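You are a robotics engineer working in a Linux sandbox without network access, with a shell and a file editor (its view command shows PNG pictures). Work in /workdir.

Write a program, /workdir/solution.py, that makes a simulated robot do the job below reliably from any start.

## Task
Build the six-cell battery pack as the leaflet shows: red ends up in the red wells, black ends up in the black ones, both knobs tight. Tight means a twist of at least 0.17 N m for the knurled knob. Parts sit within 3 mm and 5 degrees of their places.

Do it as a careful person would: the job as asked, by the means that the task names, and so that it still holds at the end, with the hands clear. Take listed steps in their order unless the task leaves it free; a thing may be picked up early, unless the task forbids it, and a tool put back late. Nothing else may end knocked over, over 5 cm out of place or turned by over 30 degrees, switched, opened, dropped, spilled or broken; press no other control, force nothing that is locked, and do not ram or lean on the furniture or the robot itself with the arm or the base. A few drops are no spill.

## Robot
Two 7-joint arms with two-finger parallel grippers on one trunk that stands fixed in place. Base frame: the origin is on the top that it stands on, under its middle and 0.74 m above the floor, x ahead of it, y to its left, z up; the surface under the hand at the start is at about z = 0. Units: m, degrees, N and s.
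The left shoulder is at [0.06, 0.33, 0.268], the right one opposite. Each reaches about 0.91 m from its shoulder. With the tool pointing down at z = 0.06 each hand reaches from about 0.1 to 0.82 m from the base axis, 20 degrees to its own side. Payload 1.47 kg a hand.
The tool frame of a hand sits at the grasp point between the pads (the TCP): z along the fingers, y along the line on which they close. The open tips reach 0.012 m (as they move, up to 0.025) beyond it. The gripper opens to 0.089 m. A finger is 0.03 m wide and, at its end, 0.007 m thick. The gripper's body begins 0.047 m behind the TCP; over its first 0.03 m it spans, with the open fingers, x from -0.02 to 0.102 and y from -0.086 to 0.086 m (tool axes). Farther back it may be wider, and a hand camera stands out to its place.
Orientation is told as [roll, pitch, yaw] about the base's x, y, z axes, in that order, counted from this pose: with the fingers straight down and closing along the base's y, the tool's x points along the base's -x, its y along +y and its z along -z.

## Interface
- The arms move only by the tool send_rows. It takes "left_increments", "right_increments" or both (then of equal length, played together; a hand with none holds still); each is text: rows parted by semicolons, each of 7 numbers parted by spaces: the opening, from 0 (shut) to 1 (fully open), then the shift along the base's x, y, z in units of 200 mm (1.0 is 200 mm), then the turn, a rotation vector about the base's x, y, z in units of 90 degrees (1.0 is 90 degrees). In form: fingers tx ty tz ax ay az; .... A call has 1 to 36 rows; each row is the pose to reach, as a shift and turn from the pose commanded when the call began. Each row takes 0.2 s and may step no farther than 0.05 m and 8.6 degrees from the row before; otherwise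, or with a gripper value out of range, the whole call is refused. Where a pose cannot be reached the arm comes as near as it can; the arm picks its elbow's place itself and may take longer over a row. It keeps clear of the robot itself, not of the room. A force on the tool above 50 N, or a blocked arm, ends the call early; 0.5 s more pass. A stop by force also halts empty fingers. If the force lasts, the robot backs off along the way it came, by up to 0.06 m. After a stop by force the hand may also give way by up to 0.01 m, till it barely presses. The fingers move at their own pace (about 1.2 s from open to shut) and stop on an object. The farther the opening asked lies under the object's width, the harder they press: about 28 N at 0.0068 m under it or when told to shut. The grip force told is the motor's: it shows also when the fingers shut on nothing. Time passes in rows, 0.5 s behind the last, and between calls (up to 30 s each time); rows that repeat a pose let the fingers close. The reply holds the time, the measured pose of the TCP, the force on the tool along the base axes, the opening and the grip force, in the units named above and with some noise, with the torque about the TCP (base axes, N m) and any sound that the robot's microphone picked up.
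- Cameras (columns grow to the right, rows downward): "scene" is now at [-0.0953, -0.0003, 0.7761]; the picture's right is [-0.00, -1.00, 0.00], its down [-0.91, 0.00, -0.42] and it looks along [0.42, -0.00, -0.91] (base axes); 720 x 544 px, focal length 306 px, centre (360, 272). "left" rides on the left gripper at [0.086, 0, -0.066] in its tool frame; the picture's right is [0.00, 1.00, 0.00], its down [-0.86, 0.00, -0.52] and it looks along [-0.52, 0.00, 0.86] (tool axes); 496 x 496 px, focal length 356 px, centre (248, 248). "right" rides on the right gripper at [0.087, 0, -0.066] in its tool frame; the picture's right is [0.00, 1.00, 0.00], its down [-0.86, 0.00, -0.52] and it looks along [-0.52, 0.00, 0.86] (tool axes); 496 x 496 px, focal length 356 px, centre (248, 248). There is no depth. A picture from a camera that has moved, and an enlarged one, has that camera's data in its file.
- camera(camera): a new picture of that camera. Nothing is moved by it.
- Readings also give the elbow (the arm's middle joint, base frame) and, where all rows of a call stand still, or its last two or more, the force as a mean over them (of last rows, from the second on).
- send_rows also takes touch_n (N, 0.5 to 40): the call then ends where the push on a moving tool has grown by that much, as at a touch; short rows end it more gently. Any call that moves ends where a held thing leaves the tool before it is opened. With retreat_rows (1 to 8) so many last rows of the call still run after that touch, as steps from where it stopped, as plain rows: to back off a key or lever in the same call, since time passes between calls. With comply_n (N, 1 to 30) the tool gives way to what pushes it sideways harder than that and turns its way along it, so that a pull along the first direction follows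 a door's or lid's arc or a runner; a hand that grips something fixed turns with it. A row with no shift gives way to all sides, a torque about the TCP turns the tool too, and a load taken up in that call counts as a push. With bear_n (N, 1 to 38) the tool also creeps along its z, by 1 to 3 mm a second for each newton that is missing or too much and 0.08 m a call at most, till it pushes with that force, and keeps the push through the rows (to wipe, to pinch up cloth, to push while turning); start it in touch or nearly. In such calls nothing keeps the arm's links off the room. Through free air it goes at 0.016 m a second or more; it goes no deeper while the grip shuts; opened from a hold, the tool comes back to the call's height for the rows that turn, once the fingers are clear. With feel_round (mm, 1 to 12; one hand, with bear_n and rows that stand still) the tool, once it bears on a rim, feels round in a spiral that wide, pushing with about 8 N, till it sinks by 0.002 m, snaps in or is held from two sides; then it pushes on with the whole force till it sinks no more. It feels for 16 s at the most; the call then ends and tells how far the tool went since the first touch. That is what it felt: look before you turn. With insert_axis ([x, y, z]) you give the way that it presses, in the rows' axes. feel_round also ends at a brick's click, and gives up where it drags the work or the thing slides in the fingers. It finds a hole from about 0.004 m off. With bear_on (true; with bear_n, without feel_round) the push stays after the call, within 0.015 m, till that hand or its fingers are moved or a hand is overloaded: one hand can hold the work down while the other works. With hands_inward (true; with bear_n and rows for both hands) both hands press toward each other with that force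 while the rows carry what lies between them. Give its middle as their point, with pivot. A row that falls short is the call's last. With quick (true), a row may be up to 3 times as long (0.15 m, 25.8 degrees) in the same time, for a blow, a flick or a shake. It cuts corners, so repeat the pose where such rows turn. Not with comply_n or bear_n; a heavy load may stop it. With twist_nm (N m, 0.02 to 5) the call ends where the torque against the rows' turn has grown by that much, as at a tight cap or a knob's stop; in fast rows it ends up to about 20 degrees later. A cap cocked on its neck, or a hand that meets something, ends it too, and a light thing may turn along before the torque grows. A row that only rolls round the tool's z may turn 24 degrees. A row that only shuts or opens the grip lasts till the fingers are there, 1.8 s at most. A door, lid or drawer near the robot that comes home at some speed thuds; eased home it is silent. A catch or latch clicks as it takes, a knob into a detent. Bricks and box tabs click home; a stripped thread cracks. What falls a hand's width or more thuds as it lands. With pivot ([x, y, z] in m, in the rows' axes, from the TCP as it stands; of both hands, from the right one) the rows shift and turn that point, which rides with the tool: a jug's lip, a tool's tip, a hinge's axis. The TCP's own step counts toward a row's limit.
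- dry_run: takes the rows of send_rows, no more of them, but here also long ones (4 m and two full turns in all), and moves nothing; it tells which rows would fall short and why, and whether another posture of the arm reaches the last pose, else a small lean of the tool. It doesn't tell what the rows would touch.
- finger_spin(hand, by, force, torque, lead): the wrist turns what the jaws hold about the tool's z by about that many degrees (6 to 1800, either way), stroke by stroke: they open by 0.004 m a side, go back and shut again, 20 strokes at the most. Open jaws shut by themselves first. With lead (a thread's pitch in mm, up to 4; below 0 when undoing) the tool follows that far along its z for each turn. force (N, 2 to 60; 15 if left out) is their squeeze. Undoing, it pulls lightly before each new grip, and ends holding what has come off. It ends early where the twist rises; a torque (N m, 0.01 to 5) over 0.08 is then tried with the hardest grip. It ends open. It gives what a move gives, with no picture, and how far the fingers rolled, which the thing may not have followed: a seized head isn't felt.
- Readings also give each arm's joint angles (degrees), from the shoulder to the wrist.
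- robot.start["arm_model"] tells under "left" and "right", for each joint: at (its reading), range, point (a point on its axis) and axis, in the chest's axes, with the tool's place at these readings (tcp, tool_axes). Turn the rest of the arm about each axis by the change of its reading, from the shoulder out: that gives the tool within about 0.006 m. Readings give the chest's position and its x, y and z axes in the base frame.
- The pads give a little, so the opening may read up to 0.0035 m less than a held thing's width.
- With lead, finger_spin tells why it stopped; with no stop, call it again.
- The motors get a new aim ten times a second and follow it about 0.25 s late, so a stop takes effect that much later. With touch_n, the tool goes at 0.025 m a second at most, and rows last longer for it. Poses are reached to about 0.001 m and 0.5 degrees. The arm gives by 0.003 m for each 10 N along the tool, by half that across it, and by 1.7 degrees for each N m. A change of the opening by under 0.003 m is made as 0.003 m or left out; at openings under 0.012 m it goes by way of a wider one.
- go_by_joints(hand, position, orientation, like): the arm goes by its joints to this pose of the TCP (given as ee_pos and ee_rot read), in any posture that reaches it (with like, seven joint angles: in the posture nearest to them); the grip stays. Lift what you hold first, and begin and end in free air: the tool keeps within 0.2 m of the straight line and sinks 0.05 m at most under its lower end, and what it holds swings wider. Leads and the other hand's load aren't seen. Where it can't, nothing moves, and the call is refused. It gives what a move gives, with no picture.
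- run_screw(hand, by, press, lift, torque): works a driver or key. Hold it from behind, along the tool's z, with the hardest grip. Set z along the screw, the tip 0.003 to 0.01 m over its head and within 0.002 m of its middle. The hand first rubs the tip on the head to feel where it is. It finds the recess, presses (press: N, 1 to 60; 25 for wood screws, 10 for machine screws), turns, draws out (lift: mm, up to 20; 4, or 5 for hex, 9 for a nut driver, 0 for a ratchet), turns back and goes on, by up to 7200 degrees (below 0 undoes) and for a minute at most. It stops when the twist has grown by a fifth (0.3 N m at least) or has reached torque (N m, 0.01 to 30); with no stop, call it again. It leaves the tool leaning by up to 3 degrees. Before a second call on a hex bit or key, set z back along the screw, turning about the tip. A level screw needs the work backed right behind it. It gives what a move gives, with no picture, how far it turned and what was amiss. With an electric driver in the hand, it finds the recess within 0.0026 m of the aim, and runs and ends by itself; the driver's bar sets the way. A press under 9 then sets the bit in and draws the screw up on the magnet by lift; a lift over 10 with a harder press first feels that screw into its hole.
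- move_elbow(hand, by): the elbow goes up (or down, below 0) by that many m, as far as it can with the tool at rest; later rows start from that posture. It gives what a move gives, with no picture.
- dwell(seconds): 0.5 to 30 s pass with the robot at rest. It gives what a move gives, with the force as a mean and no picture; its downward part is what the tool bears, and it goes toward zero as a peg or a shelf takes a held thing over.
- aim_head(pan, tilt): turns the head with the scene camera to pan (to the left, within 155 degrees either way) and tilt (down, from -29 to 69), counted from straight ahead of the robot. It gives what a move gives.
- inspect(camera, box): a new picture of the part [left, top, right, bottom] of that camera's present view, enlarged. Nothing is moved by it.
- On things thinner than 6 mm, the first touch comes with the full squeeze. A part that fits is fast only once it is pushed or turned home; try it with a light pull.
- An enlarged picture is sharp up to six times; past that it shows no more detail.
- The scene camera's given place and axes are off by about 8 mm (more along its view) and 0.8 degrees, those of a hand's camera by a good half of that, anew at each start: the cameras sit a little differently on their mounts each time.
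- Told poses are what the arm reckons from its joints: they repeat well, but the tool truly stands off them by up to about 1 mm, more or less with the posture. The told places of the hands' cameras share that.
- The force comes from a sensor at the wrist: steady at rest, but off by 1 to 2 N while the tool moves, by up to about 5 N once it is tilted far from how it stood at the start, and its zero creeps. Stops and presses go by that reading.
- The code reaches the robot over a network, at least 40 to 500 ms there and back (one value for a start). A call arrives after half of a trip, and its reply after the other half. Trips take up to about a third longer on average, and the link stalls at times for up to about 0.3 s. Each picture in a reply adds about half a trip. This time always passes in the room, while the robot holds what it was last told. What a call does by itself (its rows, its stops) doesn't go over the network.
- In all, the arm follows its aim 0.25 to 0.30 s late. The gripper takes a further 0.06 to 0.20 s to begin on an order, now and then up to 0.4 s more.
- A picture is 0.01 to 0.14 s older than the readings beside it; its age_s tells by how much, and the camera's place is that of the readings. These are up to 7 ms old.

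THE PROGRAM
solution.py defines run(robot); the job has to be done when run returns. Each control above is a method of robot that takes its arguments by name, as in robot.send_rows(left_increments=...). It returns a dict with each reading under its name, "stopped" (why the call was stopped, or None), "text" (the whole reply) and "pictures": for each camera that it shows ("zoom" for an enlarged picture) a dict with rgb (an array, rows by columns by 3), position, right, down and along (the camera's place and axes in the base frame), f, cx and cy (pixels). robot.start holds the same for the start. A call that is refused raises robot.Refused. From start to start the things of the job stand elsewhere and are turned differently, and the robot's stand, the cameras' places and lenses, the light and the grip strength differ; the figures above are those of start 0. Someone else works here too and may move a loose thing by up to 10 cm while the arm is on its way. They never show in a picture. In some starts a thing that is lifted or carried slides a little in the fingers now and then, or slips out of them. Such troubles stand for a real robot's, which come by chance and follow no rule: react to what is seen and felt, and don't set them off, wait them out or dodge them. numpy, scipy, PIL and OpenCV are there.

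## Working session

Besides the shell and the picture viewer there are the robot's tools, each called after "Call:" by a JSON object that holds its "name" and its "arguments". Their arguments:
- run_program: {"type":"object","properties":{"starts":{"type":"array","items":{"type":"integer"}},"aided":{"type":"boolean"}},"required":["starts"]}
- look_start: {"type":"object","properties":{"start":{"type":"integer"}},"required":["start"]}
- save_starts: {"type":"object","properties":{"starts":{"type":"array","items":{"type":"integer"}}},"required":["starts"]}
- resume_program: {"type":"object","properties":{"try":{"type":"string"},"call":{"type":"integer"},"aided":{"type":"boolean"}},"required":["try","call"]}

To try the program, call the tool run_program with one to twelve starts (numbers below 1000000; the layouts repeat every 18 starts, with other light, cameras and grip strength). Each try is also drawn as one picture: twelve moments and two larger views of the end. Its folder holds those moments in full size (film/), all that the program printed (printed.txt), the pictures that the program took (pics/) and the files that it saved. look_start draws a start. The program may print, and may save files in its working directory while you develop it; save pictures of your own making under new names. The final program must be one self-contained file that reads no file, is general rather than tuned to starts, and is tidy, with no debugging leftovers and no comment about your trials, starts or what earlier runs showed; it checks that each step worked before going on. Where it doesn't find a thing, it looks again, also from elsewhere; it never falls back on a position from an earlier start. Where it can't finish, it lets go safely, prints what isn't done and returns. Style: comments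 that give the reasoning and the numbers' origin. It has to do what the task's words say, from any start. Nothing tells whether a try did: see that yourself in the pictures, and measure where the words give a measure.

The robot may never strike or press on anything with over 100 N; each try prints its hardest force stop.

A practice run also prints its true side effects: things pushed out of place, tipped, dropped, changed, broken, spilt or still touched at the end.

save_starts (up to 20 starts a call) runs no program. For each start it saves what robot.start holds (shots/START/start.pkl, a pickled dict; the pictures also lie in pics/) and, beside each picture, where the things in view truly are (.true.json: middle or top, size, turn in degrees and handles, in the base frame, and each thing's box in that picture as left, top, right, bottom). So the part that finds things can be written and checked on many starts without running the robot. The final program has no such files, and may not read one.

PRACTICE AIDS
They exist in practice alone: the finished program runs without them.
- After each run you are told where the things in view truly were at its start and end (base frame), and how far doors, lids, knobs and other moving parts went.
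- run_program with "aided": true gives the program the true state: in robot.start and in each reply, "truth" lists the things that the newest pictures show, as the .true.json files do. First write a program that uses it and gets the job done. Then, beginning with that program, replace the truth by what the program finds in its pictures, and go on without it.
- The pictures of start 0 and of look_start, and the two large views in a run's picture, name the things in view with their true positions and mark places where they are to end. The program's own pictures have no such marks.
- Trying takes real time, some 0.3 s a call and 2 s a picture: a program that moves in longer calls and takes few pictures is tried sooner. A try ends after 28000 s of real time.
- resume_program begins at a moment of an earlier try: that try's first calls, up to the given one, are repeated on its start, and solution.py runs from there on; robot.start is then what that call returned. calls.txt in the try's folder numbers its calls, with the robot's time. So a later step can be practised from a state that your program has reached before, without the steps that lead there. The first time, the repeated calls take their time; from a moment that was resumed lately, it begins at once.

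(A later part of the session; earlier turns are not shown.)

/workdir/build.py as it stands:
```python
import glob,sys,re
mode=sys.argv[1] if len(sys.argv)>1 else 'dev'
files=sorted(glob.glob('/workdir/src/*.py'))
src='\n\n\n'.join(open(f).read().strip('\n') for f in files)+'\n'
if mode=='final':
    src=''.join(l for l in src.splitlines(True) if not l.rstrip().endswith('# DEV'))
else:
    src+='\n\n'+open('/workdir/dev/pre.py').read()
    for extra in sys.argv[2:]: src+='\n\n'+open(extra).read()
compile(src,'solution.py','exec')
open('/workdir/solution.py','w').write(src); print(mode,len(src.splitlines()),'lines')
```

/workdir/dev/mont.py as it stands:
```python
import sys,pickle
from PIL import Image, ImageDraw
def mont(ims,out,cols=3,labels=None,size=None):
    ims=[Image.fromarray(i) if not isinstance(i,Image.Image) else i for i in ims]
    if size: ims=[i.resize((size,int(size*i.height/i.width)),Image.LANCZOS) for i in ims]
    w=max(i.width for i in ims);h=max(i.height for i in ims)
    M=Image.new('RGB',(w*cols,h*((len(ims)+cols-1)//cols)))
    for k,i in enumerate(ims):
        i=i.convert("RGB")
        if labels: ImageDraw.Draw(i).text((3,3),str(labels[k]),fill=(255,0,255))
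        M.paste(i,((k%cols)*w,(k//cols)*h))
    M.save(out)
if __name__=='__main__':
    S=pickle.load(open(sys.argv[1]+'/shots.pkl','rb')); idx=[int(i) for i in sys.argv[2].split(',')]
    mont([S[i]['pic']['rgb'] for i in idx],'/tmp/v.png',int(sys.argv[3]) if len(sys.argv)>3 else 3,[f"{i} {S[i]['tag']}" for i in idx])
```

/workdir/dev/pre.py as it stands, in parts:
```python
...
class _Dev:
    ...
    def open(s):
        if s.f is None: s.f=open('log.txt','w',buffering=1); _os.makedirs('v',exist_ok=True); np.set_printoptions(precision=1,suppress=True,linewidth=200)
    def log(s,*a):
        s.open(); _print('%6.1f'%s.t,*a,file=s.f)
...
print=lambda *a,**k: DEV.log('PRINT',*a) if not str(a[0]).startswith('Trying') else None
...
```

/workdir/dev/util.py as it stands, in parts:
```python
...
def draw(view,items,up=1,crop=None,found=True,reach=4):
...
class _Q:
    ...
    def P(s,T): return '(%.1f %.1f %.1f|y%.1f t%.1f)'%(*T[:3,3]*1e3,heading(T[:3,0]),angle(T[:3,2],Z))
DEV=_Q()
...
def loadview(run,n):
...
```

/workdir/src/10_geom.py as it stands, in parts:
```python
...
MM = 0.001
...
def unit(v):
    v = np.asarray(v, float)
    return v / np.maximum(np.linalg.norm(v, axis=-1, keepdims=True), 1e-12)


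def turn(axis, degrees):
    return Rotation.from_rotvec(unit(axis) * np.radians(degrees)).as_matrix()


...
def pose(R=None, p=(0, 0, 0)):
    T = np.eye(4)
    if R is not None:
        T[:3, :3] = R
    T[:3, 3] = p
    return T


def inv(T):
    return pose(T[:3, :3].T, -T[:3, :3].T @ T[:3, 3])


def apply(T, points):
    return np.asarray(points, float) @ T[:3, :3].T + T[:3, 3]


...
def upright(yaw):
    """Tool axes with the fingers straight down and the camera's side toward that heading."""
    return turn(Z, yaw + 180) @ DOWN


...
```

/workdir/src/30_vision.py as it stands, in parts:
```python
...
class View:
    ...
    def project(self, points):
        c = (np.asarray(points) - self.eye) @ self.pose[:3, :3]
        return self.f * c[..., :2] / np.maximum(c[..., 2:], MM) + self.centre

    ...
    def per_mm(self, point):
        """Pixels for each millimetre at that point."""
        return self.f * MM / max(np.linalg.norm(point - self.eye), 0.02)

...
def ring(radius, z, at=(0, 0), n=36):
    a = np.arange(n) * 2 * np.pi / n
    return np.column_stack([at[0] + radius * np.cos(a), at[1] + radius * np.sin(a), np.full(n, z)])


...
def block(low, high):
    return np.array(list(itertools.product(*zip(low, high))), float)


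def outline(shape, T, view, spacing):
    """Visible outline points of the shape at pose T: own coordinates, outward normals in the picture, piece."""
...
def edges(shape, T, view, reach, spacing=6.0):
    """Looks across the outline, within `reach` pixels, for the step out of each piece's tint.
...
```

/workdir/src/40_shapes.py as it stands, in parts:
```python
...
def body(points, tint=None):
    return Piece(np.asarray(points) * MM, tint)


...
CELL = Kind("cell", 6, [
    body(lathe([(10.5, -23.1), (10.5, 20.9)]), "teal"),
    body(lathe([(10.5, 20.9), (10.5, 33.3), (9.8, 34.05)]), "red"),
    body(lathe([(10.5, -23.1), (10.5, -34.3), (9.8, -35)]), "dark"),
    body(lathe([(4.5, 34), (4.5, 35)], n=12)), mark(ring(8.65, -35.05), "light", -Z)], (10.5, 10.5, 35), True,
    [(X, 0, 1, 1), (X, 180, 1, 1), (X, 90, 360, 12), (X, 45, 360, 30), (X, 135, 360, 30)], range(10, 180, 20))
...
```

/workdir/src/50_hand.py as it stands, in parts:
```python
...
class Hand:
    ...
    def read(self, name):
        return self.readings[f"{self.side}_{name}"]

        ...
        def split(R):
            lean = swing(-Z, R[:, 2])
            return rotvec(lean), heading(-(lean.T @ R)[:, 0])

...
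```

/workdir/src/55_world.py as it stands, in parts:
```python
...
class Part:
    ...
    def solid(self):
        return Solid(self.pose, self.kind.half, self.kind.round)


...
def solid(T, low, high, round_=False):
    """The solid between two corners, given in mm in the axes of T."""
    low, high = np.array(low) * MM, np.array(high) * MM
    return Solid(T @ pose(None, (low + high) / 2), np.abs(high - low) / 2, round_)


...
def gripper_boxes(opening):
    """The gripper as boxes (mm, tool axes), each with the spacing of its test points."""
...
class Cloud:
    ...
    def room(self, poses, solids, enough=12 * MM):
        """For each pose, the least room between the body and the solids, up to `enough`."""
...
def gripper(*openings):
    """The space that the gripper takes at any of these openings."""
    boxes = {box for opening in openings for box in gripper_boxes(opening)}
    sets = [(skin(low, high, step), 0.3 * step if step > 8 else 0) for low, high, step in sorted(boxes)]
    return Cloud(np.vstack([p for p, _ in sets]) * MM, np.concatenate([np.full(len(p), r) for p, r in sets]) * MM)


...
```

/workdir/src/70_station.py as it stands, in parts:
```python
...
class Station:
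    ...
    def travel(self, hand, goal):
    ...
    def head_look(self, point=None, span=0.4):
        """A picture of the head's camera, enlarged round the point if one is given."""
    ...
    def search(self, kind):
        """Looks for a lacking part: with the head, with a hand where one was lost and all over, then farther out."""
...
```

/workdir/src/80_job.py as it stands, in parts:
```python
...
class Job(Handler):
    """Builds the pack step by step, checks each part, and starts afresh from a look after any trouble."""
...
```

```bash
cd /workdir; grep -B1 " held " runs/037_start89/log.txt | grep -A1 view | grep -v "^--" | paste - - | awk '{print $1,$2,$0}' | cut -c1-130 | sed -n '5,12p'; cat dev/show.py; sed -n '40,80p' dev/util.py
```

```text
264.4 .147  264.4     .147 view left	 264.4 held d[0.3 0.1 0. ] r[-0.1 -0.1 -0. ] 0.64 | loose d[ 0.3  0.1 -0.1] r[-0.1 -0.1 -0. ]
268.3 .150  268.3     .150 view left	 268.3 held d[-0. -0. -0.] r[-0.  0. -0.] 0.54 | loose d[-0.7  0.   1.1] r[-0.   0.4 -0. ] 0.
273.3 .153  273.3     .153 view left	 273.3 held d[ 0.1 -0.   0. ] r[ 0.1  0.3 -0. ] 0.44 | loose d[-0.  -0.   0.3] r[ 0.   0.5 -0
366.5 .191  366.5     .191 view left	 366.5 held d[-0.1  0.  -0.2] r[-0.1 -0.   0. ] 0.81 | loose d[ 0.4  0.  -0.9] r[-0.1 -0.3  0
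370.5 .194  370.5     .194 view left	 370.5 held d[ 0. -0.  0.] r[-0.   0.1 -0. ] 0.61 | loose d[0.  0.  0.1] r[-0.   0.1 -0. ] 0.
376.7 .198  376.7     .198 view left	 376.7 held d[ 0.1 -0.  -0. ] r[ 0.   0.2 -0. ] 0.37 | loose d[ 0.2 -0.  -0.1] r[ 0.   0.2 -0
497.0 .248  497.0     .248 view left	 497.0 held d[ 0.1  0.  -0.1] r[-0.1 -0.1  0. ] 0.76 | loose d[ 0.8  0.  -1.1] r[-0.1 -0.4  0
501.1 .251  501.1     .251 view left	 501.1 held d[ 0.  0. -0.] r[-0. -0. -0.] 0.52 | loose d[-0.7  0.   1.1] r[-0.   0.4  0. ] 0.
from util import *
run=sys.argv[1]; ns=[int(i) for i in sys.argv[2].split(',')]
mont([loadview(run,n).rgb.astype(np.uint8) for n in ns],'/tmp/v.png',int(sys.argv[3]) if len(sys.argv)>3 else 3,ns,int(sys.argv[4]) if len(sys.argv)>4 else None)
                g=w>0; sets.append((j,i,A[g],Bf[g],n[g],q[g],w[g],own[g],len(p)))
        xs=x.copy()
        def res(z,split=False):
            x=xs+z*scale; M=make(x); out=[]
            PP=[np.vstack([s.points for s in m[0]]) for m in M]
            for j,i,A,Bf,n,q,w,own,_ in sets:
                v=views[i]; v.pose=v.told@M[j][3]
                P=PP[j][A[:,0]]*(1-Bf[:,None])+PP[j][A[:,1]]*Bf[:,None]
                out.append(((q-v.project(apply(M[j][1],P)))*n).sum(1)*np.sqrt(w))
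            if split: return out
            return np.concatenate(out+[(x-x0)/scale*0.3])
        r=least_squares(res,np.zeros(len(x)),loss='cauchy',f_scale=max(0.4,reach/6),max_nfev=8,diff_step=None,x_scale=1.0,jac=lambda z:np.array([(res(z+e*1e-3)-r0)/1e-3 for r0 in [res(z)] for e in np.eye(len(z))]).T)
        x=xs+r.x*scale
    out=res(r.x,True)
    if verbose: print("med res",np.round(np.percentile([np.median(np.abs(o)) for o in out if len(o)],[10,50,90,100]),2),"found",np.round(np.percentile([len(o)/max(1,s[-1]) for o,s in zip(out,sets)],[0,50]),2))
    return x
def step6(v): return nudged(np.eye(4),np.r_[np.array(v[:3])*MM,np.radians(v[3:6])])
class _Q:
    def __getattr__(s,k): return lambda *a,**k: None
    def P(s,T): return '(%.1f %.1f %.1f|y%.1f t%.1f)'%(*T[:3,3]*1e3,heading(T[:3,0]),angle(T[:3,2],Z))
DEV=_Q()
KIND={k.name:k for k in (CELL,GRID,BRIDGE,COVER,KNOB)}
TRUE={'round cell':CELL,'cell grid':GRID,'contact bridge':BRIDGE,'pack cover':COVER,'knurled knob':KNOB}
def loadview(run,n):
    d=pickle.load(open(glob.glob(f'/workdir/runs/{run}/v/{n}.pkl')[0],'rb')); v=View.__new__(View)
    v.rgb=cv2.imdecode(d['png'],1).astype(np.float32); v.size=np.array(v.rgb.shape[1::-1])
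    for k in ('told','pose','tool','f','centre','cam','truth','opening'): setattr(v,k,d[k])
    v.load=d.get('load'); v.held=[]; v.blockers=[]; v.fingers=[] if v.cam=='scene' else [(p,v.tool,0.8*MM) for p in finger_shape(v.opening)]
    v.n=n; v.world=None; v.white=d.get('white')
    if d['world']:
        w=World(d['world']['board'],[np.array([.06,.33,.268]),np.array([.06,-.33,.268])]); w.carrier=d['world']['carrier']
        w.loose=[Part(KIND[k],T) for k,T in d['world']['loose']]; w.built=[Part(KIND[k],T) for k,T in d['world']['built']]; v.world=w
    return v
def viewlist(run): return sorted(int(os.path.basename(f)[:-4]) for f in glob.glob(f'/workdir/runs/{run}/v/*.pkl'))
```

```bash
cd /workdir/dev; export OMP_NUM_THREADS=1; rm -f /tmp/v.png; python3 - <<'EOF'
from util import *
ims=[]
for n in (147,153,198):
    v=loadview('037_start89',n); k,T=v.load
    ims+= [v.rgb.astype(np.uint8)]
for n in (147,153,198):
    v=loadview('037_start89',n); k,T=v.load
    ims+= [draw(v,[(CELL.shape,v.tool@T)])]
    p,nn,q,w=edges(CELL.shape,v.tool@T,v,4); _,_,own=outline(CELL.shape,v.tool@T,v,6)
    uv=v.project(apply(v.tool@T,p)); miss=((q-uv)*nn).sum(1); s=v.per_mm((v.tool@T)[:3,3])
    print(n,'per_mm',s,[(k,(own==k).sum(),(w[own==k]>0).sum(),((w>0)&(abs(miss)<max(1.2,.35*s)))[own==k].sum()) for k in set(own)])
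mont(ims,'/tmp/v.png',3,list(range(6)))
EOF
```

```text
147 per_mm 4.3951908769284636 [(np.int64(0), np.int64(45), np.int64(26), np.int64(16)), (np.int64(1), np.int64(40), np.int64(20), np.int64(20)), (np.int64(2), np.int64(27), np.int64(27), np.int64(27))]
153 per_mm 4.384315451151741 [(np.int64(0), np.int64(45), np.int64(21), np.int64(19)), (np.int64(1), np.int64(40), np.int64(20), np.int64(20)), (np.int64(2), np.int64(27), np.int64(20), np.int64(13))]
198 per_mm 4.382112414464911 [(np.int64(0), np.int64(47), np.int64(18), np.int64(16)), (np.int64(1), np.int64(40), np.int64(22), np.int64(20)), (np.int64(2), np.int64(26), np.int64(16), np.int64(8))]
```

View /tmp/v.png

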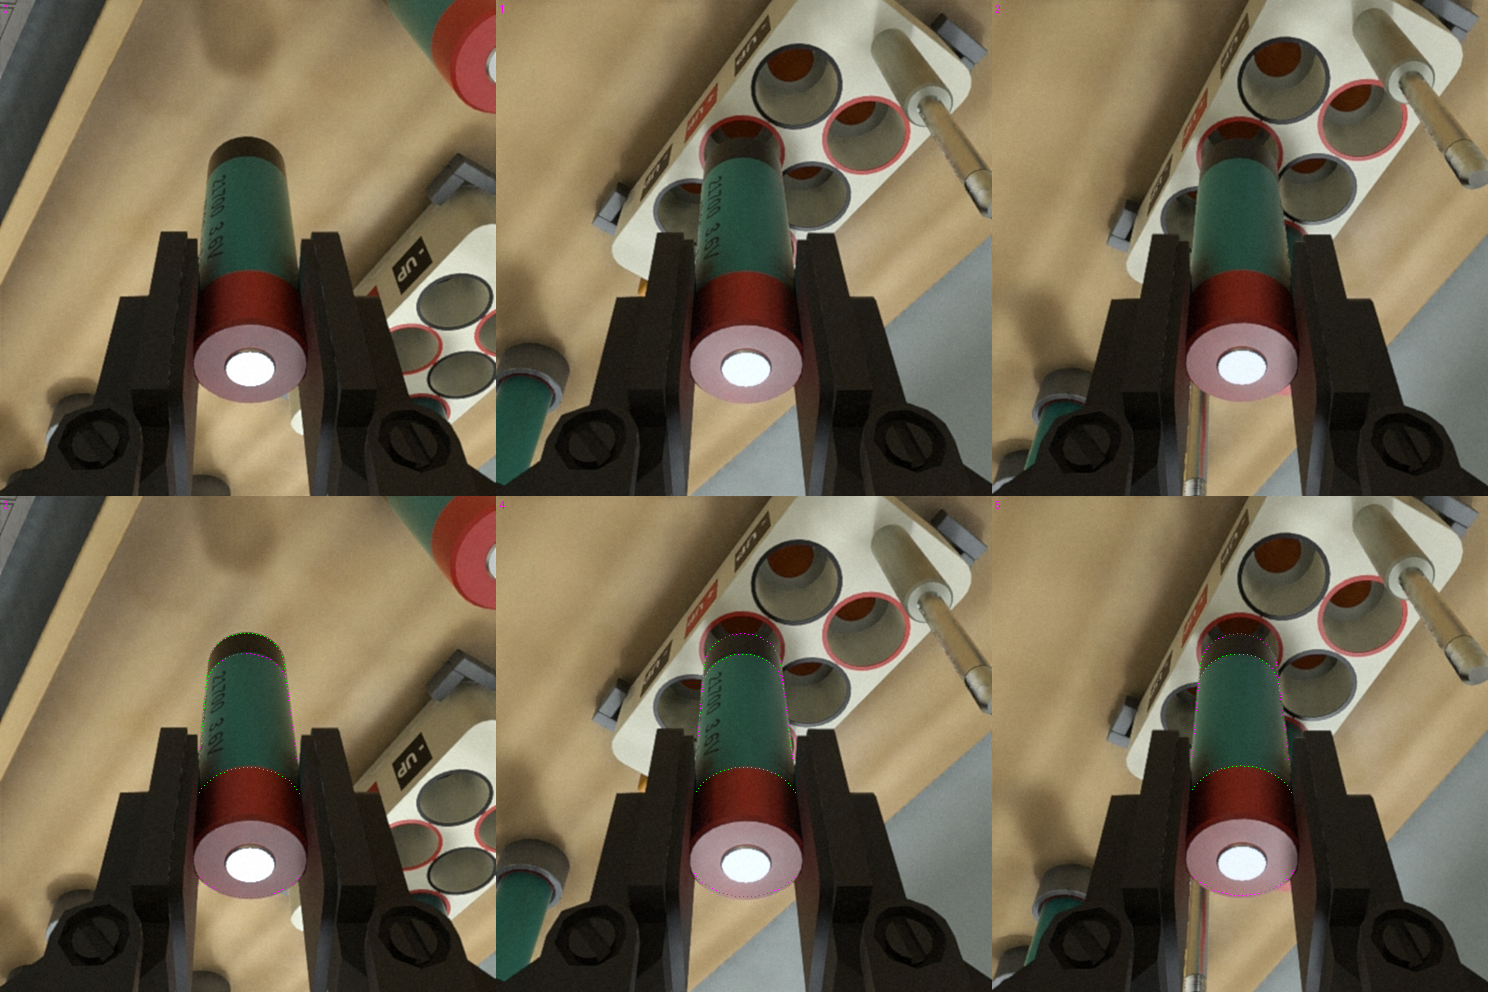

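```bash
cd /workdir; python3 - <<'EOF'
import glob,re
n=0
for f in sorted(glob.glob('runs/0[123]*/log.txt')):
    if int(f[5:8])<17: continue
    L=open(f).read().splitlines(); kind=''
    for i,l in enumerate(L):
        m=re.search(r'(DIRECT|STAGE) (\w+)',l)
        if m: kind=m[2]
        m=re.search(r'held d.* (\d\.\d\d) \| loose .* (\d\.\d\d)$',l)
        if m:
            n+=1; a,b=float(m[1]),float(m[2])
            if (b if b>a+.1 else a)<0.53 and '037_start89' not in f: print(f[5:16],kind,L[i-1].split()[1],l[8:],'|',L[i+1][8:16])
print(n)
EOF
echo; grep -h "confirm" runs/02[135]*/log.txt runs/037*/log.txt | awk '{print $NF}' | sort -n | head -30 | tr '\n' ' '; echo; grep -h "examined" runs/02[135]*/log.txt runs/037*/log.txt | sed 's/ was.*//' | awk '{print $NF,$3}' | sort -n | head -20 | tr '\n' ' '; echo;  grep -h "review" runs/02[135]*/log.txt runs/037*/log.txt | awk '{print $NF,$4}' | sort -n | head -20 | tr '\n' ' '
```

```text
018_start32 cell .104 eld d[ 0.  0. -0.] r[-0.   0.1 -0. ] 0.51 | loose d[ 0.1  0.  -0.1] r[-0.   0.1 -0. ] 0.51 |    .105 
018_start37 cell .140 eld d[ 0.1 -0.  -0. ] r[ 0.1  0.1 -0. ] 0.50 | loose d[ 0.3 -0.  -0.2] r[ 0.1  0.1 -0. ] 0.51 |    .141 
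020_start51 cell .120 eld d[ 0.1  0.  -0. ] r[-0.   0.1  0. ] 0.52 | loose d[ 0.8 -0.   1.4] r[0.  3.9 0. ] 0.47 |    .121 
021_start65 cell .109 eld d[ 0.1 -0.  -0. ] r[ 0.  0. -0.] 0.19 | loose d[ 2.7 -0.   2.9] r[ 0.   1.2 -0. ] 0.23 | ROUBLE t
023_start72 cell .77 eld d[ 0.1  0.  -0. ] r[-0.1  0.1  0. ] 0.52 | loose d[ 0.1  0.  -0.1] r[-0.1  0.1  0. ] 0.51 |    .78 v
023_start72 cell .374 eld d[0.3 0.1 0. ] r[-0.  -0.1  0. ] 0.50 | loose d[0.2 0.1 0.2] r[-0.1 -0.1  0. ] 0.51 |    .375 
023_start72 cell .483 eld d[ 0.3 -0.2  0.1] r[-0.   0.1  0. ] 0.47 | loose d[ 0.5 -0.2  0.2] r[ 0.   0.7 -0. ] 0.48 | ROUBLE t
023_start72 cell .825 eld d[ 0.6 -0.   0.1] r[ 0.  -0.3  0. ] 0.41 | loose d[1.2 0.  1.4] r[ 0.1  2.9 -0. ] 0.36 | ROUBLE t
023_start72 cell .1004 eld d[ 0.6 -0.   0. ] r[ 0.  -0.3  0. ] 0.46 | loose d[1.2 0.  1.1] r[ 0.   2.6 -0. ] 0.34 | ROUBLE t
023_start72 cell .1079 eld d[ 0.5 -0.1  0. ] r[ 0.1 -0.  -0. ] 0.44 | loose d[ 1.1 -0.   0.5] r[ 0.1  1.8 -0. ] 0.38 | ROUBLE t
023_start73 cell .86 eld d[ 0.1  0.  -0. ] r[0.  0.2 0. ] 0.48 | loose d[ 0.2  0.  -0.2] r[0.  0.2 0. ] 0.46 | ROUBLE t
023_start73 cell .224 eld d[ 0.1 -0.  -0. ] r[ 0.1  0.1 -0. ] 0.47 | loose d[ 0.4  0.  -0.4] r[ 0.  0. -0.] 0.46 | ROUBLE t
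025_start74 cell .80 eld d[ 0.9 -0.1  0.2] r[-0.  -0.4  0. ] 0.51 | loose d[-0.7 -0.   2.5] r[-0.   0.5 -0. ] 0.60 |    .81 v
025_start78 cell .230 eld d[ 0.1 -0.  -0.1] r[-0.1 -0.1 -0.1] 0.43 | loose d[ 0.7 -0.  -0.8] r[-0.  -0.2 -0.1] 0.44 | ROUBLE t
025_start84 cell .344 eld d[ 0.1  0.2 -0. ] r[-0.3 -0.1  0. ] 0.52 | loose d[ 0.2  0.2 -0.1] r[-0.3 -0.2  0. ] 0.52 |    .345 
025_start85 cell .114 eld d[ 0.1 -0.2  0. ] r[ 0.2 -0.  -0. ] 0.33 | loose d[ 0.2 -0.2  2.9] r[ 0.3 -1.4 -0. ] 0.47 | ROUBLE t
037_start91 cell .243 eld d[ 0.1 -0.  -0. ] r[ 0.   0.1 -0. ] 0.40 | loose d[ 0.7 -0.   2. ] r[ 0.1  4.4 -0. ] 0.39 | ROUBLE t
3111

0.00 0.00 0.00 0.00 0.00 0.00 0.00 0.05 0.07 0.08 0.08 0.10 0.11 0.13 0.46 0.46 0.47 0.47 0.49 0.49 0.50 0.52 0.52 0.53 0.54 0.55 0.57 0.57 0.59 0.59 
0.59 cell 0.60 cell 0.61 cell 0.64 cell 0.65 cell 0.65 cell 0.65 cell 0.66 cell 0.66 cell 0.67 cell 0.68 cell 0.68 cell 0.68 cell 0.68 cell 0.68 cell 0.68 cell 0.69 cell 0.69 cell 0.69 cell 0.70 bridge 
0.62 cell 0.66 cell 0.66 cell 0.67 cell 0.67 cell 0.67 cell 0.68 cell 0.68 cell 0.68 cell 0.69 cell 0.69 cell 0.69 cell 0.69 cell 0.69 cell 0.69 cell 0.70 1 0.70 2 0.70 cell 0.71 2 0.71 cell 
```

```bash
cd /workdir; grep -v " hole " runs/037_start89/log.txt | awk '$1>1780 && $1<2120' | grep -v "view\|send_rows x8\|move_elbow" | cut -c1-190 | head -90
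```

```text
1780.3     .867 l send_rows x3  (429.1 99.8 160.7|y29.9 t179.7) op 88.6 g 0 F [ 0.7 -0.6 -0.1] M [ 9. 12. -1.] q [ -5  -2  36 131   1  51  61] e0.56 
1780.3 examined cell (399.8 82.4 46.8|y-52.8 t0.0) 0.72 was (400.1 83.2 47.1|y3.3 t0.0)
1780.3 STAGE cell l c8.5 w21 gap6 at[-0. -0. 27.] lean-30/+0 yaw-89 -> (400 142 t77) lean+48/+0 yaw-97
1796.5     .873 l send_rows x3  (399.9 68.3 122.3|y-89.9 t149.8) op 32.8 g 0 F [ 2.2 -1.1  0. ] M [14. 31. 16.] q [  5  24  48 113 -35  80 -20] e0.52 
1797.7     .874 l send_rows x2 {'touch_n': 5} (399.9 68.3 122.3|y-89.8 t149.8) op 32.8 g 0 F [ 2.1 -1.   0.1] M [14. 30. 15.] q [  5  24  48 113 -35  80 -20] e0.52 
1797.7 confirm d[0.3 1.5 0.1] r[ 0.  -0.   0.2] 0.80
1799.3     .876 l send_rows x2  (400.4 70.4 121.3|y-89.9 t149.9) op 32.8 g 0 F [ 2.  -1.   0.1] M [13. 28. 15.] q [  5  24  48 113 -35  80 -21] e0.52 
1803.9     .877 l send_rows x19 {'touch_n': 3.5} (400.0 70.8 70.8|y-90.0 t149.9) op 32.8 g 0 F [ 1.8 -1.1  0.2] M [14. 26. 13.] q [  7  30  44 114 -40  75 -16] e0.50 
1805.9     .878 l send_rows x3  (400.2 70.6 71.1|y-90.1 t149.8) op 20.9 g 25 F [ 1.9 -1.1  0.7] M [12. 30. 15.] q [  7  30  44 114 -40  76 -17] e0.50 
1808.3 held d[-0.1 -0.1 -0.2] r[ 0.1  0.8 -0. ] 0.79 | loose d[ 0.7 -0.1 -1.3] r[ 0.1 -0.1 -0.1] 0.84
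1819.8     .883 l send_rows x5 {'touch_n': 5} (403.0 162.6 63.4|y-97.3 t133.6) op 20.9 g 25 F [ 0.3 -0.5 -1.2] M [-2.  4. -4.] q [ -15    9   20  145   63   50 -145] e0.55 
1819.8 held d[0.  0.1 0. ] r[-0.1  0.4  0. ] 0.81 | loose d[-0.3  0.1  0.5] r[-0.1  1.1  0. ] 0.85
1821.5     .885 l send_rows x2  (402.8 162.1 63.0|y-97.3 t133.6) op 20.9 g 25 F [ 0.2 -0.5 -1.1] M [-1.  3. -4.] q [ -15   10   20  145   63   50 -145] e0.55 
1825.9     .886 l send_rows x22 {'touch_n': 2.5} (402.9 161.8 48.5|y-97.3 t133.5) op 20.9 g 24 F [ 0.2 -0.1 -0.6] M [-3.  2. -3.] q [ -15   13   20  144   64   48 -147] e0.54 stopped in row 
1825.9 set down at d[ 0.4 -0.6  0.7] r[-0.  -0.1 -0. ]
1827.6     .887 l send_rows x3  (402.9 161.7 48.5|y-97.3 t133.5) op 31.0 g 0 F [ 0.1 -0.5 -0.5] M [-2.  2. -4.] q [ -15   13   20  144   64   48 -147] e0.54 
1834.9     .890 l send_rows x4  (416.3 171.2 159.3|y-120.0 t179.5) op 88.9 g 0 F [ 1.2 -0.7 -0.3] M [10. 20.  0.] q [ -13  -12   36  140    9   50 -103] e0.56 
1841.8     .894 l send_rows x3  (445.3 141.6 159.3|y0.1 t179.8) op 88.9 g 0 F [ 1.1 -0.9 -0.1] M [13. 18.  0.] q [-21  -3  47 132   3  50  24] e0.56 
1841.8 examined cell (401.2 147.3 23.0|y-9.1 t89.4) 0.89 was (400.4 141.6 30.1|y-22.6 t78.0)
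1841.8 STAGE cell l c15.9 w21 gap3 at[-17.  -0.  16.] lean+47/-14 yaw64 -> (259 402 t180) lean-40/+0 yaw38
1850.6     .899 l send_rows x6  (413.9 143.3 125.3|y64.6 t128.3) op 26.6 g 0 F [ 2.5 -1.3  0.3] M [11. 26. 28.] q [ 12  32  40 107 -43 100 144] e0.50 
1853.8     .900 l send_rows x4 {'touch_n': 5} (413.3 144.7 69.9|y64.4 t128.4) op 26.6 g 0 F [ 2.4 -1.4  0.5] M [ 9. 26. 27.] q [ 13  38  38 108 -46  96 148] e0.47 
1853.8 confirm d[-0.   0.7 -0. ] r[-0.   0.   0.1] 0.80
1855.5     .902 l send_rows x2  (414.0 145.4 70.7|y64.5 t128.4) op 26.6 g 0 F [ 2.4 -1.4  0.5] M [ 9. 24. 27.] q [ 13  38  38 107 -46  96 148] e0.47 
1857.2     .903 l send_rows x10 {'touch_n': 3.5} (412.7 144.5 64.0|y64.6 t128.6) op 26.6 g 0 F [ 2.7 -1.1  1.3] M [ 1. 28. 30.] q [ 13  39  38 107 -46  95 148] e0.47 stopped in row 4 (left h
1858.6     .904 l send_rows x3  (412.6 144.4 64.1|y64.6 t128.6) op 26.6 g 0 F [ 2.7 -1.1  1.5] M [-2. 28. 30.] q [ 13  39  38 107 -46  95 148] e0.47 
1859.8     .905 l send_rows x2  (413.9 146.4 70.7|y64.5 t128.3) op 26.6 g 0 F [ 2.5 -1.3  0.5] M [10. 25. 27.] q [ 13  38  38 107 -46  95 148] e0.47 
1859.8 TROUBLE the fingers did not close on the cell
1869.1     .909 l send_rows x2  (280.3 729.0 300.3|y44.8 t179.7) op 26.6 g 0 F [ 1.2 -1.  -0.2] M [15. 21.  0.] q [-20  -7 -39 111  -4  74 -13] e0.56 
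1870.9     .910 l go_by_joints x1 {'hand': 'left', 'position': [0.279853442823424, 0.7299977238746269, 0.29994764840439625], 'like': [-61.17134896217184, -4.413163207863037, 0.0, 110.0304058
1870.9 survey co(301.2 -28.3 22.9|y-89.9 t0.0) gr(400.3 -66.1 18.5|y14.0 t0.0) ce(401.5 147.6 22.1|y171.5 t89.9) ce(400.7 23.2 46.9|y-7.5 t0.0) br(277.5 -139.4 18.0|y129.4 t0.0) br(240.2 19.
1882.4     .916 l send_rows x5  (401.6 179.5 159.7|y-89.9 t179.8) op 88.9 g 0 F [ 1.  -0.8 -0.3] M [11. 17. -1.] q [  4 -14  20 143   6  50 -71] e0.56 
1889.2     .920 l send_rows x3  (445.6 173.4 160.1|y30.2 t179.6) op 88.9 g 0 F [ 1.  -1.  -0.3] M [14. 17.  0.] q [ -8  -6  29 135   3  50  50] e0.56 
1889.2 examined cell (401.2 147.0 23.1|y171.4 t89.8) 0.86 was (401.5 147.6 22.1|y171.5 t89.9)
1900.2     .924 l send_rows x5  (279.8 729.4 299.8|y44.8 t179.8) op 88.9 g 0 F [ 1.1 -0.9 -0.3] M [13. 18.  0.] q [-39  -5 -22 111  -2  74 -15] e0.56 
1901.8     .925 l go_by_joints x1 {'hand': 'left', 'position': [0.279853442823424, 0.7299977238746269, 0.29994764840439625], 'like': [-61.17134896217184, -4.413163207863037, 0.0, 110.0304058
1901.8 STAGE cell r c15.5 w21 gap3 at[-17.  -0.  16.] lean+47/-14 yaw64 -> (340 -157 t180) lean-40/+0 yaw-55
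1911.7     .931 r send_rows x7  (414.2 142.8 125.5|y64.9 t128.5) op 25.9 g 0 F [-0.2  0.4 -1.1] M [ 8. -5. -1.] q [  17   22   31  121   83   26 -105] e0.52 
1914.9     .932 r send_rows x4 {'touch_n': 5} (412.5 144.2 70.9|y64.3 t128.6) op 25.9 g 0 F [ 0.   0.3 -1.1] M [ 9. -3. -1.] q [  18   31   31  118   89   24 -115] e0.50 
1914.9 confirm d[ 0.5  0.5 -0.5] r[ 0.4  0.  -0. ] 0.91
1916.5     .934 r send_rows x2  (414.8 143.9 70.2|y64.1 t128.1) op 25.9 g 0 F [-0.3  0.5 -1.2] M [ 9. -5. -3.] q [  17   31   31  118   89   24 -116] e0.50 
1917.7     .935 r send_rows x2  (413.5 143.7 70.2|y64.1 t128.1) op 25.9 g 0 F [-0.1  0.4 -0.9] M [ 6. -4.  0.] q [  17   31   31  118   89   24 -116] e0.50 
1919.7     .936 r send_rows x10 {'touch_n': 3.5} (410.4 144.9 61.5|y64.1 t128.2) op 25.9 g 0 F [-0.4  0.2 -1.1] M [11. -7. -4.] q [  18   32   31  118   91   24 -118] e0.49 stopped in row 6 
1921.0     .937 r send_rows x3  (409.3 144.9 61.3|y64.2 t128.3) op 25.9 g 0 F [-0.   0.7  0. ] M [-4. -3.  0.] q [  18   32   31  118   91   24 -118] e0.49 
1922.4     .938 r send_rows x3  (413.7 143.3 70.1|y64.1 t128.1) op 25.9 g 0 F [-0.2  0.5 -1.2] M [ 9. -4. -2.] q [  17   31   31  118   89   24 -116] e0.50 
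1922.4 TROUBLE the fingers did not close on the cell
1934.1     .943 r send_rows x4  (280.5 -730.8 300.2|y-45.1 t179.9) op 25.9 g 0 F [ 0.1  0.  -0.7] M [ 0. -2. -1.] q [-46  -4 -15 110  -1  74 -15] e0.56 
1934.1 survey co(301.2 -28.3 22.9|y-89.9 t0.0) gr(400.3 -66.2 18.5|y13.9 t0.0) ce(401.5 147.6 22.1|y171.5 t89.9) ce(400.8 23.1 46.9|y-2.5 t0.0) br(277.5 -139.5 18.0|y129.5 t0.0) br(240.1 19.
1945.7     .949 l send_rows x5  (401.8 179.6 159.6|y-90.2 t179.9) op 88.9 g 0 F [ 1.3 -0.8 -0.1] M [11. 22. -1.] q [ -5 -15  28 143   9  50 -74] e0.56 
1952.4     .953 l send_rows x3  (444.5 173.7 160.1|y29.9 t179.5) op 88.9 g 0 F [ 1.2 -0.8 -0.3] M [11. 20. -1.] q [-22  -6  43 134   6  51  48] e0.56 
1952.4 examined cell (401.3 147.0 23.0|y171.5 t89.7) 0.85 was (401.5 147.6 22.1|y171.5 t89.9)
1952.4 STAGE cell l c24.9 w21 gap3 at[-17.  -0.  16.] lean+47/-14 yaw64 -> (259 402 t180) lean-40/+0 yaw62
1960.5     .958 l send_rows x3  (412.8 143.9 125.5|y64.1 t128.0) op 26.6 g 0 F [ 2.6 -1.4  0.4] M [11. 26. 28.] q [ 10  33  42 106 -44 101 144] e0.49 
1963.7     .959 l send_rows x4 {'touch_n': 5} (414.0 144.3 70.0|y64.3 t128.4) op 26.6 g 0 F [ 2.7 -1.4  0.5] M [ 9. 27. 31.] q [ 11  39  40 108 -47  96 149] e0.47 
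1963.7 confirm d[-0.2  0.8 -0. ] r[ 0.2 -0.1  0. ] 0.80
1965.4     .961 l send_rows x2  (413.0 144.7 70.7|y64.3 t128.4) op 26.6 g 0 F [ 2.6 -1.3  0.6] M [ 8. 25. 29.] q [ 12  39  40 108 -47  96 149] e0.47 
1967.1     .962 l send_rows x10 {'touch_n': 3.5} (412.0 143.7 65.0|y64.5 t128.6) op 26.6 g 0 F [ 2.5 -0.9  1.3] M [ 0. 25. 28.] q [ 12  40  40 108 -48  96 149] e0.47 stopped in row 4 (left h
1968.5     .963 l send_rows x3  (411.9 144.7 64.9|y64.5 t128.6) op 26.6 g 0 F [ 2.5 -1.1  0.5] M [ 9. 25. 27.] q [ 12  39  40 108 -48  95 149] e0.47 
1969.7     .964 l send_rows x2  (412.9 144.1 70.6|y64.5 t128.6) op 26.6 g 0 F [ 2.6 -1.3  0.2] M [13. 25. 28.] q [ 12  39  40 108 -47  96 149] e0.47 
1969.7 TROUBLE the fingers did not close on the cell
1979.8     .968 l send_rows x2  (280.3 729.0 299.6|y45.2 t179.6) op 26.6 g 0 F [ 1.1 -0.8 -0.3] M [11. 17. -1.] q [-22  -6 -37 111  -4  74 -12] e0.56 
1981.6     .969 l go_by_joints x1 {'hand': 'left', 'position': [0.279853442823424, 0.7299977238746269, 0.29994764840439625], 'like': [-61.17134896217184, -4.413163207863037, 0.0, 110.0304058
1981.6 survey co(301.2 -28.3 22.9|y-89.9 t0.0) gr(400.2 -66.1 18.5|y13.9 t0.0) ce(401.4 147.6 22.1|y171.5 t89.8) ce(400.7 23.2 46.9|y4.6 t0.0) br(277.5 -139.5 18.0|y129.4 t0.0) br(240.2 19.0
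1992.6     .975 l send_rows x5  (400.9 179.6 159.4|y-89.9 t179.8) op 88.9 g 0 F [ 1.1 -1.  -0.2] M [13. 17. -2.] q [  3 -14  21 143   6  50 -71] e0.56 
1999.3     .979 l send_rows x3  (445.1 172.7 160.2|y30.2 t179.9) op 88.9 g 0 F [ 0.9 -0.8 -0.3] M [11. 16. -1.] q [ -9  -6  30 135   4  50  49] e0.56 
1999.3 examined cell (401.2 146.9 22.9|y171.4 t89.7) 0.87 was (401.4 147.6 22.1|y171.5 t89.8)
2009.5     .983 l send_rows x5  (279.4 729.3 299.7|y45.0 t179.9) op 88.9 g 0 F [ 1.4 -1.  -0.3] M [14. 22. -1.] q [-40  -5 -20 111  -2  74 -15] e0.56 
2010.8     .984 l go_by_joints x1 {'hand': 'left', 'position': [0.279853442823424, 0.7299977238746269, 0.29994764840439625], 'like': [-61.17134896217184, -4.413163207863037, 0.0, 110.0304058
2010.8 STAGE cell r c26.0 w21 gap3 at[-17.   0.  16.] lean+47/-14 yaw64 -> (340 -157 t180) lean-40/+0 yaw-67
2025.9     .991 r send_rows x4 {'touch_n': 5} (413.6 144.2 71.9|y64.3 t128.1) op 25.9 g 0 F [-0.2  0.7 -1.2] M [ 9. -5. -2.] q [  20   30   28  118   90   25 -116] e0.50 
2025.9 confirm d[ 0.3  0.6 -0.4] r[ 0.3 -0.2 -0. ] 0.94
2027.5     .993 r send_rows x2  (414.3 143.9 69.5|y64.1 t128.3) op 25.9 g 0 F [-0.3  0.3 -1. ] M [ 9. -5. -3.] q [  20   30   28  118   90   25 -116] e0.50 
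2029.6     .994 r send_rows x10 {'touch_n': 3.5} (412.1 144.1 60.5|y64.3 t128.4) op 25.9 g 0 F [-0.1  0.9 -0.6] M [ 2. -3. -1.] q [  20   32   28  118   92   25 -118] e0.49 stopped in row 6 
2031.0     .995 r send_rows x3  (412.2 144.0 60.6|y64.2 t128.4) op 25.9 g 0 F [-0.1  0.9 -0.4] M [ 1. -3. -1.] q [  20   32   28  118   92   25 -118] e0.49 
2032.3     .996 r send_rows x3  (414.6 144.7 69.8|y64.1 t128.3) op 25.9 g 0 F [-0.3  0.6 -1.3] M [11. -5. -2.] q [  20   30   28  118   90   25 -116] e0.50 
2032.3 TROUBLE the fingers did not close on the cell
2043.9     .1001 r send_rows x4  (280.4 -730.7 301.1|y-45.1 t179.8) op 25.9 g 0 F [-0.3  0.2 -0.5] M [-1. -8.  0.] q [-43  -4 -17 110  -2  74 -15] e0.56 
2045.2     .1002 r go_by_joints x1 {'hand': 'right', 'position': [0.280117601570051, -0.729949720974608, 0.29994768517288056], 'like': [-61.19921899973449, -4.430518367812675, 0.0, 110.04879
2045.2 survey co(301.2 -28.3 22.9|y-89.9 t0.0) gr(400.3 -66.1 18.5|y13.9 t0.0) ce(401.4 147.6 22.1|y171.4 t89.9) ce(400.7 23.2 46.9|y-3.7 t0.0) br(277.5 -139.4 18.0|y129.5 t0.0) br(240.2 19.
2056.4     .1008 l send_rows x5  (400.8 179.9 160.2|y-90.0 t179.6) op 88.9 g 0 F [ 1.1 -0.7 -0.3] M [12. 20. -1.] q [  2 -14  21 143   7  51 -71] e0.56 
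2063.1     .1012 l send_rows x3  (446.1 174.4 159.3|y30.0 t179.8) op 88.9 g 0 F [ 1.1 -1.  -0.2] M [15. 18. -1.] q [ -9  -6  31 135   4  50  49] e0.56 
2063.1 examined cell (401.2 147.1 23.1|y171.4 t89.8) 0.87 was (401.4 147.6 22.1|y171.4 t89.9)
2063.1 STAGE cell l c6.0 w70 gap6 at[ 0.  0. 16.] lean+0/+0 yaw-8 -> (399 162 t89) lean+0/+0 yaw-19
2072.2     .1016 l send_rows x7  (400.3 145.7 110.2|y-8.7 t179.4) op 82.1 g 0 F [ 1.3 -0.9 -0.2] M [13. 21. -1.] q [ -3  -5  32 144   4  41  17] e0.56 
2075.1     .1017 l send_rows x3 {'touch_n': 5} (402.0 147.5 62.5|y-8.5 t179.7) op 82.1 g 0 F [ 1.2 -0.7 -0.2] M [10. 20.  0.] q [ -4   3  32 146  -3  32  22] e0.56 
2075.1 confirm d[ 0.5 -0.3  0. ] r[-0.1 -0.2  0.1] 0.78
2078.2     .1019 l send_rows x9 {'touch_n': 3.5} (402.3 146.2 39.7|y-8.5 t179.7) op 82.1 g 0 F [ 1.3 -0.8 -0.3] M [14. 23.  0.] q [ -8   8  36 146 -10  27  27] e0.55 
2079.3     .1020 l send_rows x2  (400.8 147.2 39.6|y-8.6 t179.7) op 82.1 g 0 F [ 1.2 -1.  -0.1] M [15. 20.  0.] q [ -8   8  36 147 -10  27  27] e0.55 
2080.6     .1021 l send_rows x2  (401.9 147.4 39.6|y-8.5 t179.7) op 82.1 g 0 F [ 1.1 -0.9 -0.1] M [14. 20.  0.] q [ -8   8  36 146 -10  27  27] e0.55 
2082.6     .1022 l send_rows x3  (401.7 147.4 39.8|y-8.6 t179.9) op 69.8 g 25 F [ 1.1 -0.9  0.1] M [16. 22.  0.] q [ -8   8  36 146 -10  28  27] e0.55 
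```

```bash
cd /workdir/dev; export OMP_NUM_THREADS=1; python3 - <<'EOF'
from util import *
for n,stop in ((901,(412.7,144.5,64.0)),(933,(410.4,144.9,61.5)),(960,(412,143.7,65)),(992,(412.1,144.1,60.5))):
    v=loadview('037_start89',n); T=pose(v.tool[:3,:3],np.array(stop)*MM); w=v.world
    c=[p for p in w.loose if p.kind is CELL and p.tilt<10][0]
    rim=apply(inv(T)@c.pose,ring(10.5*MM,34*MM))/MM
    k=rim[:,0].argmax(); print(n,v.cam,DEV.P(c.pose),'rim in tool axes: nearest x',rim[k].round(1),'mean',rim.mean(0).round(1),'room',gripper(v.opening).room(T,[c.solid()],0.05)/MM)
EOF
rm -f /tmp/v.png; ls /workdir/runs/037_start89/film | head -20
```

```text
901 left (400.7 23.2 47.0|y2.9 t0.0) rim in tool axes: nearest x [-57.4   4.4 -97.8] mean [ -64.5    1.1 -104.8] room [9.527]
933 right (400.7 23.2 46.9|y-7.5 t0.0) rim in tool axes: nearest x [-55.6   6.5 -99.5] mean [ -62.7    3.2 -106.5] room [8.555]
960 left (400.8 23.1 46.9|y-2.5 t0.0) rim in tool axes: nearest x [-57.4   5.4 -96.3] mean [ -64.4    3.  -103.7] room [8.789]
992 right (400.7 23.2 46.9|y4.6 t0.0) rim in tool axes: nearest x [-54.2   4.  -99.6] mean [ -61.2    1.1 -106.9] room [7.928]
00_0s.png
01_71s.png
02_159s.png
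03_310s.png
04_603s.png
05_840s.png
06_1155s.png
07_1581s.png
08_2158s.png
09_2522s.png
10_2944s.png
11_3427s.png
```

```bash
cd /workdir; python3 -c "
from PIL import Image
im=Image.open('runs/037_start89/film.png'); print(im.size); print(Image.open('runs/037_start89/film/05_840s.png').size)"
```

```text
(1280, 1000)
(640, 400)
```

View /workdir/runs/037_start89/film.png

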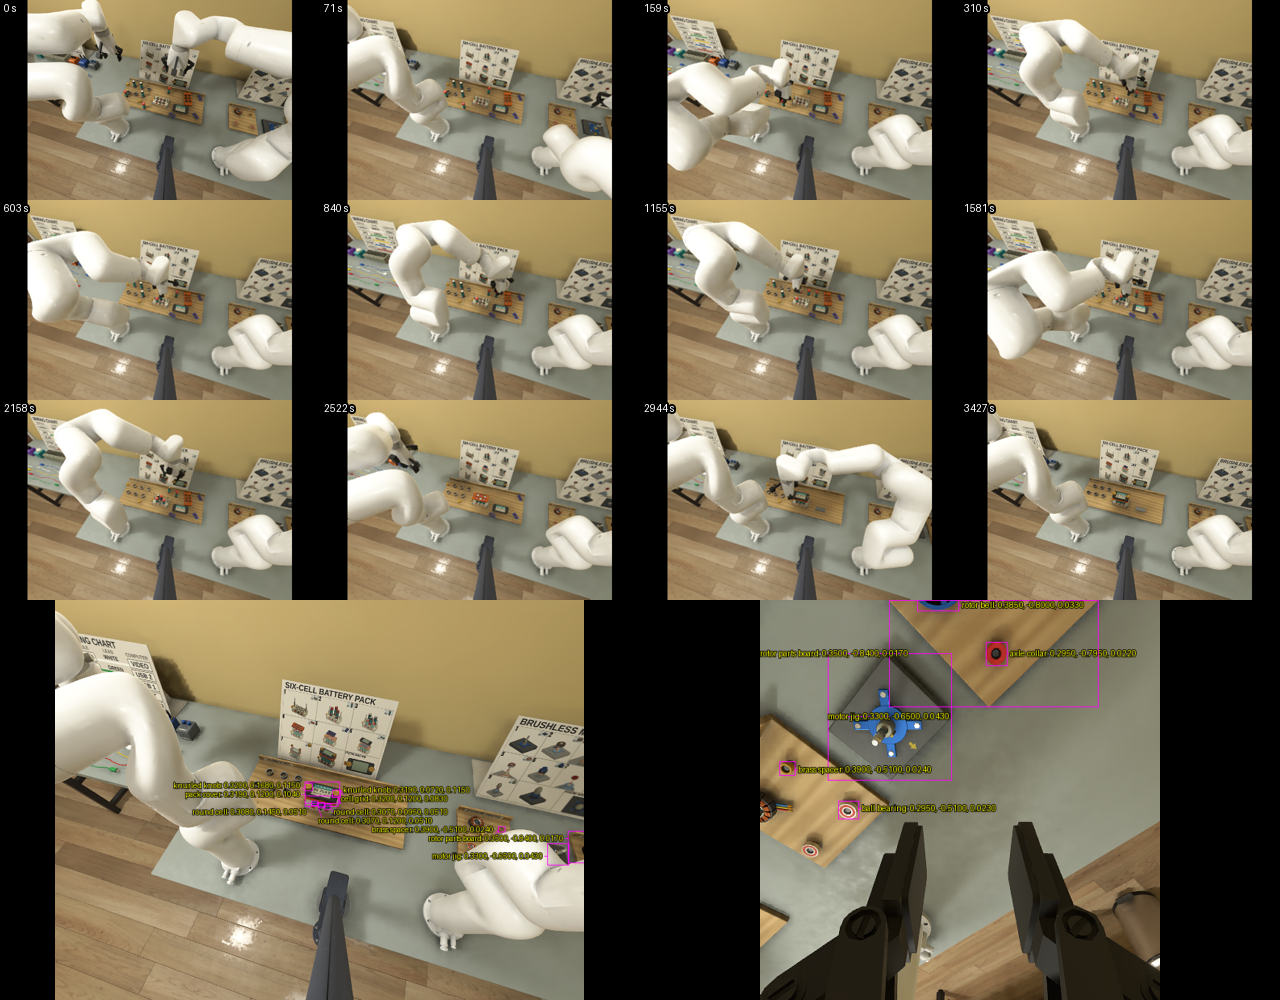

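```bash
cd /workdir; cat > dev/x_body.py <<'EOF'
def _build(self):
    h=self.hands[1]; self.head_look(); out=[]
    eye=self.head.eye
    for k,(p,yaw,lean) in enumerate((((0.33,-0.1,0.30),90,40),((0.33,-0.1,0.30),0,40),((0.33,-0.1,0.30),-90,40))):
        T=pose(turn(Y,lean)@upright(yaw),p)
        self.travel(h,T)
        v=self.head_look(apply(h.pose,(0,0,-0.11)),0.36); out.append((v.n,h.pose,h.opening))
    _pickle.dump(out,open('body.pkl','wb'))
Job.build=_build
EOF
python3 build.py dev dev/x_body.py
```

```text
dev 2431 lines
```

Call:
{"name": "run_program", "arguments": {"starts": [0], "aided": true}}

```text
start 0: the program ran to its end; ended at 33 s after 20 calls; force stops 0; side effects: none; picture: runs/038_start0/film.png
truly, at the start (base frame, m): round cell middle [0.143, 0.077, 0.01], turned -93.0 degrees; round cell middle [0.138, 0.167, 0.011], turned -92.0 degrees; round cell middle [0.285, 0.165, 0.047], turned 10.0 degrees; round cell middle [0.355, 0.26, 0.047], turned 60.0 degrees; round cell middle [0.355, 0.2, 0.047], turned 110.0 degrees; round cell middle [0.379, 0.112, 0.047], turned -93.0 degrees; cell grid middle [0.371, 0.0, 0.019], turned -86.0 degrees; contact bridge middle [0.267, -0.296, 0.016], turned 17.0 degrees; contact bridge middle [0.177, -0.078, 0.016], turned -52.0 degrees; contact bridge middle [0.385, -0.252, 0.018], turned -160.0 degrees; pack cover middle [0.25, -0.13, 0.025], turned -90.0 degrees; knurled knob middle [0.255, 0.29, 0.019], turned 110.0 degrees; blue plug middle [0.362, 0.698, 0.008], turned -180.0 degrees; red plug middle [0.242, 0.709, 0.007], turned -180.0 degrees; yellow plug middle [0.282, 0.77, 0.006], turned -180.0 degrees; pack leaflet middle [0.552, 0.001, 0.133], turned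 -92.0 degrees
truly, at the end (base frame, m): round cell middle [0.143, 0.077, 0.01], turned -93.0 degrees; round cell middle [0.138, 0.167, 0.011], turned -92.0 degrees; round cell middle [0.285, 0.165, 0.047], turned 10.0 degrees; round cell middle [0.355, 0.26, 0.047], turned 60.0 degrees; round cell middle [0.355, 0.2, 0.047], turned 110.0 degrees; round cell middle [0.379, 0.112, 0.047], turned -93.0 degrees; cell grid middle [0.371, 0.0, 0.019], turned -86.0 degrees; contact bridge middle [0.267, -0.296, 0.016], turned 17.0 degrees; contact bridge middle [0.177, -0.078, 0.016], turned -52.0 degrees; contact bridge middle [0.385, -0.252, 0.018], turned -160.0 degrees; pack cover middle [0.25, -0.13, 0.025], turned -90.0 degrees; knurled knob middle [0.255, 0.29, 0.019], turned 110.0 degrees; motor jig middle [0.28, -0.75, 0.043], turned -90.0 degrees; yellow plug middle [0.282, 0.77, 0.006], turned -180.0 degrees; red plug middle [0.242, 0.709, 0.007], turned -180.0 degrees; ball bearing middle [0.245, -0.61, 0.023], turned -90.0 degrees
```

```bash
cd /workdir/dev; export OMP_NUM_THREADS=1; rm -f /tmp/v.png; cat > t_body.py <<'EOF'
from util import *
ims=[]
for n,T,op in pickle.load(open('/workdir/runs/038_start0/body.pkl','rb')):
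    v=loadview('038_start0',n); im=cv2.resize(v.rgb.astype(np.uint8),None,fx=1.3,fy=1.3,interpolation=cv2.INTER_CUBIC)
    print('view dir in tool axes',unit(apply(inv(T),v.eye)-(0,0,-.1)))
    for lo,hi,_ in gripper_boxes(op):
        uv=(v.project(apply(T,block(lo,hi)*MM))+.5)*1.3-.5
        cv2.polylines(im,[cv2.convexHull(uv.round().astype(np.int32))],True,(255,0,255),1)
    uv=(v.project(apply(T,np.array([-56,5,-98])*MM))+.5)*1.3; cv2.circle(im,tuple(uv.round().astype(int)),4,(0,255,0),-1)
    ims.append(im[:,110:-110])
mont(ims,'/tmp/v.png',3,[0,1,2])
EOF
python3 t_body.py
```

```text
view dir in tool axes [ 0.157 -0.987  0.016]
view dir in tool axes [-0.987 -0.157  0.017]
view dir in tool axes [-0.164  0.986  0.02 ]
```

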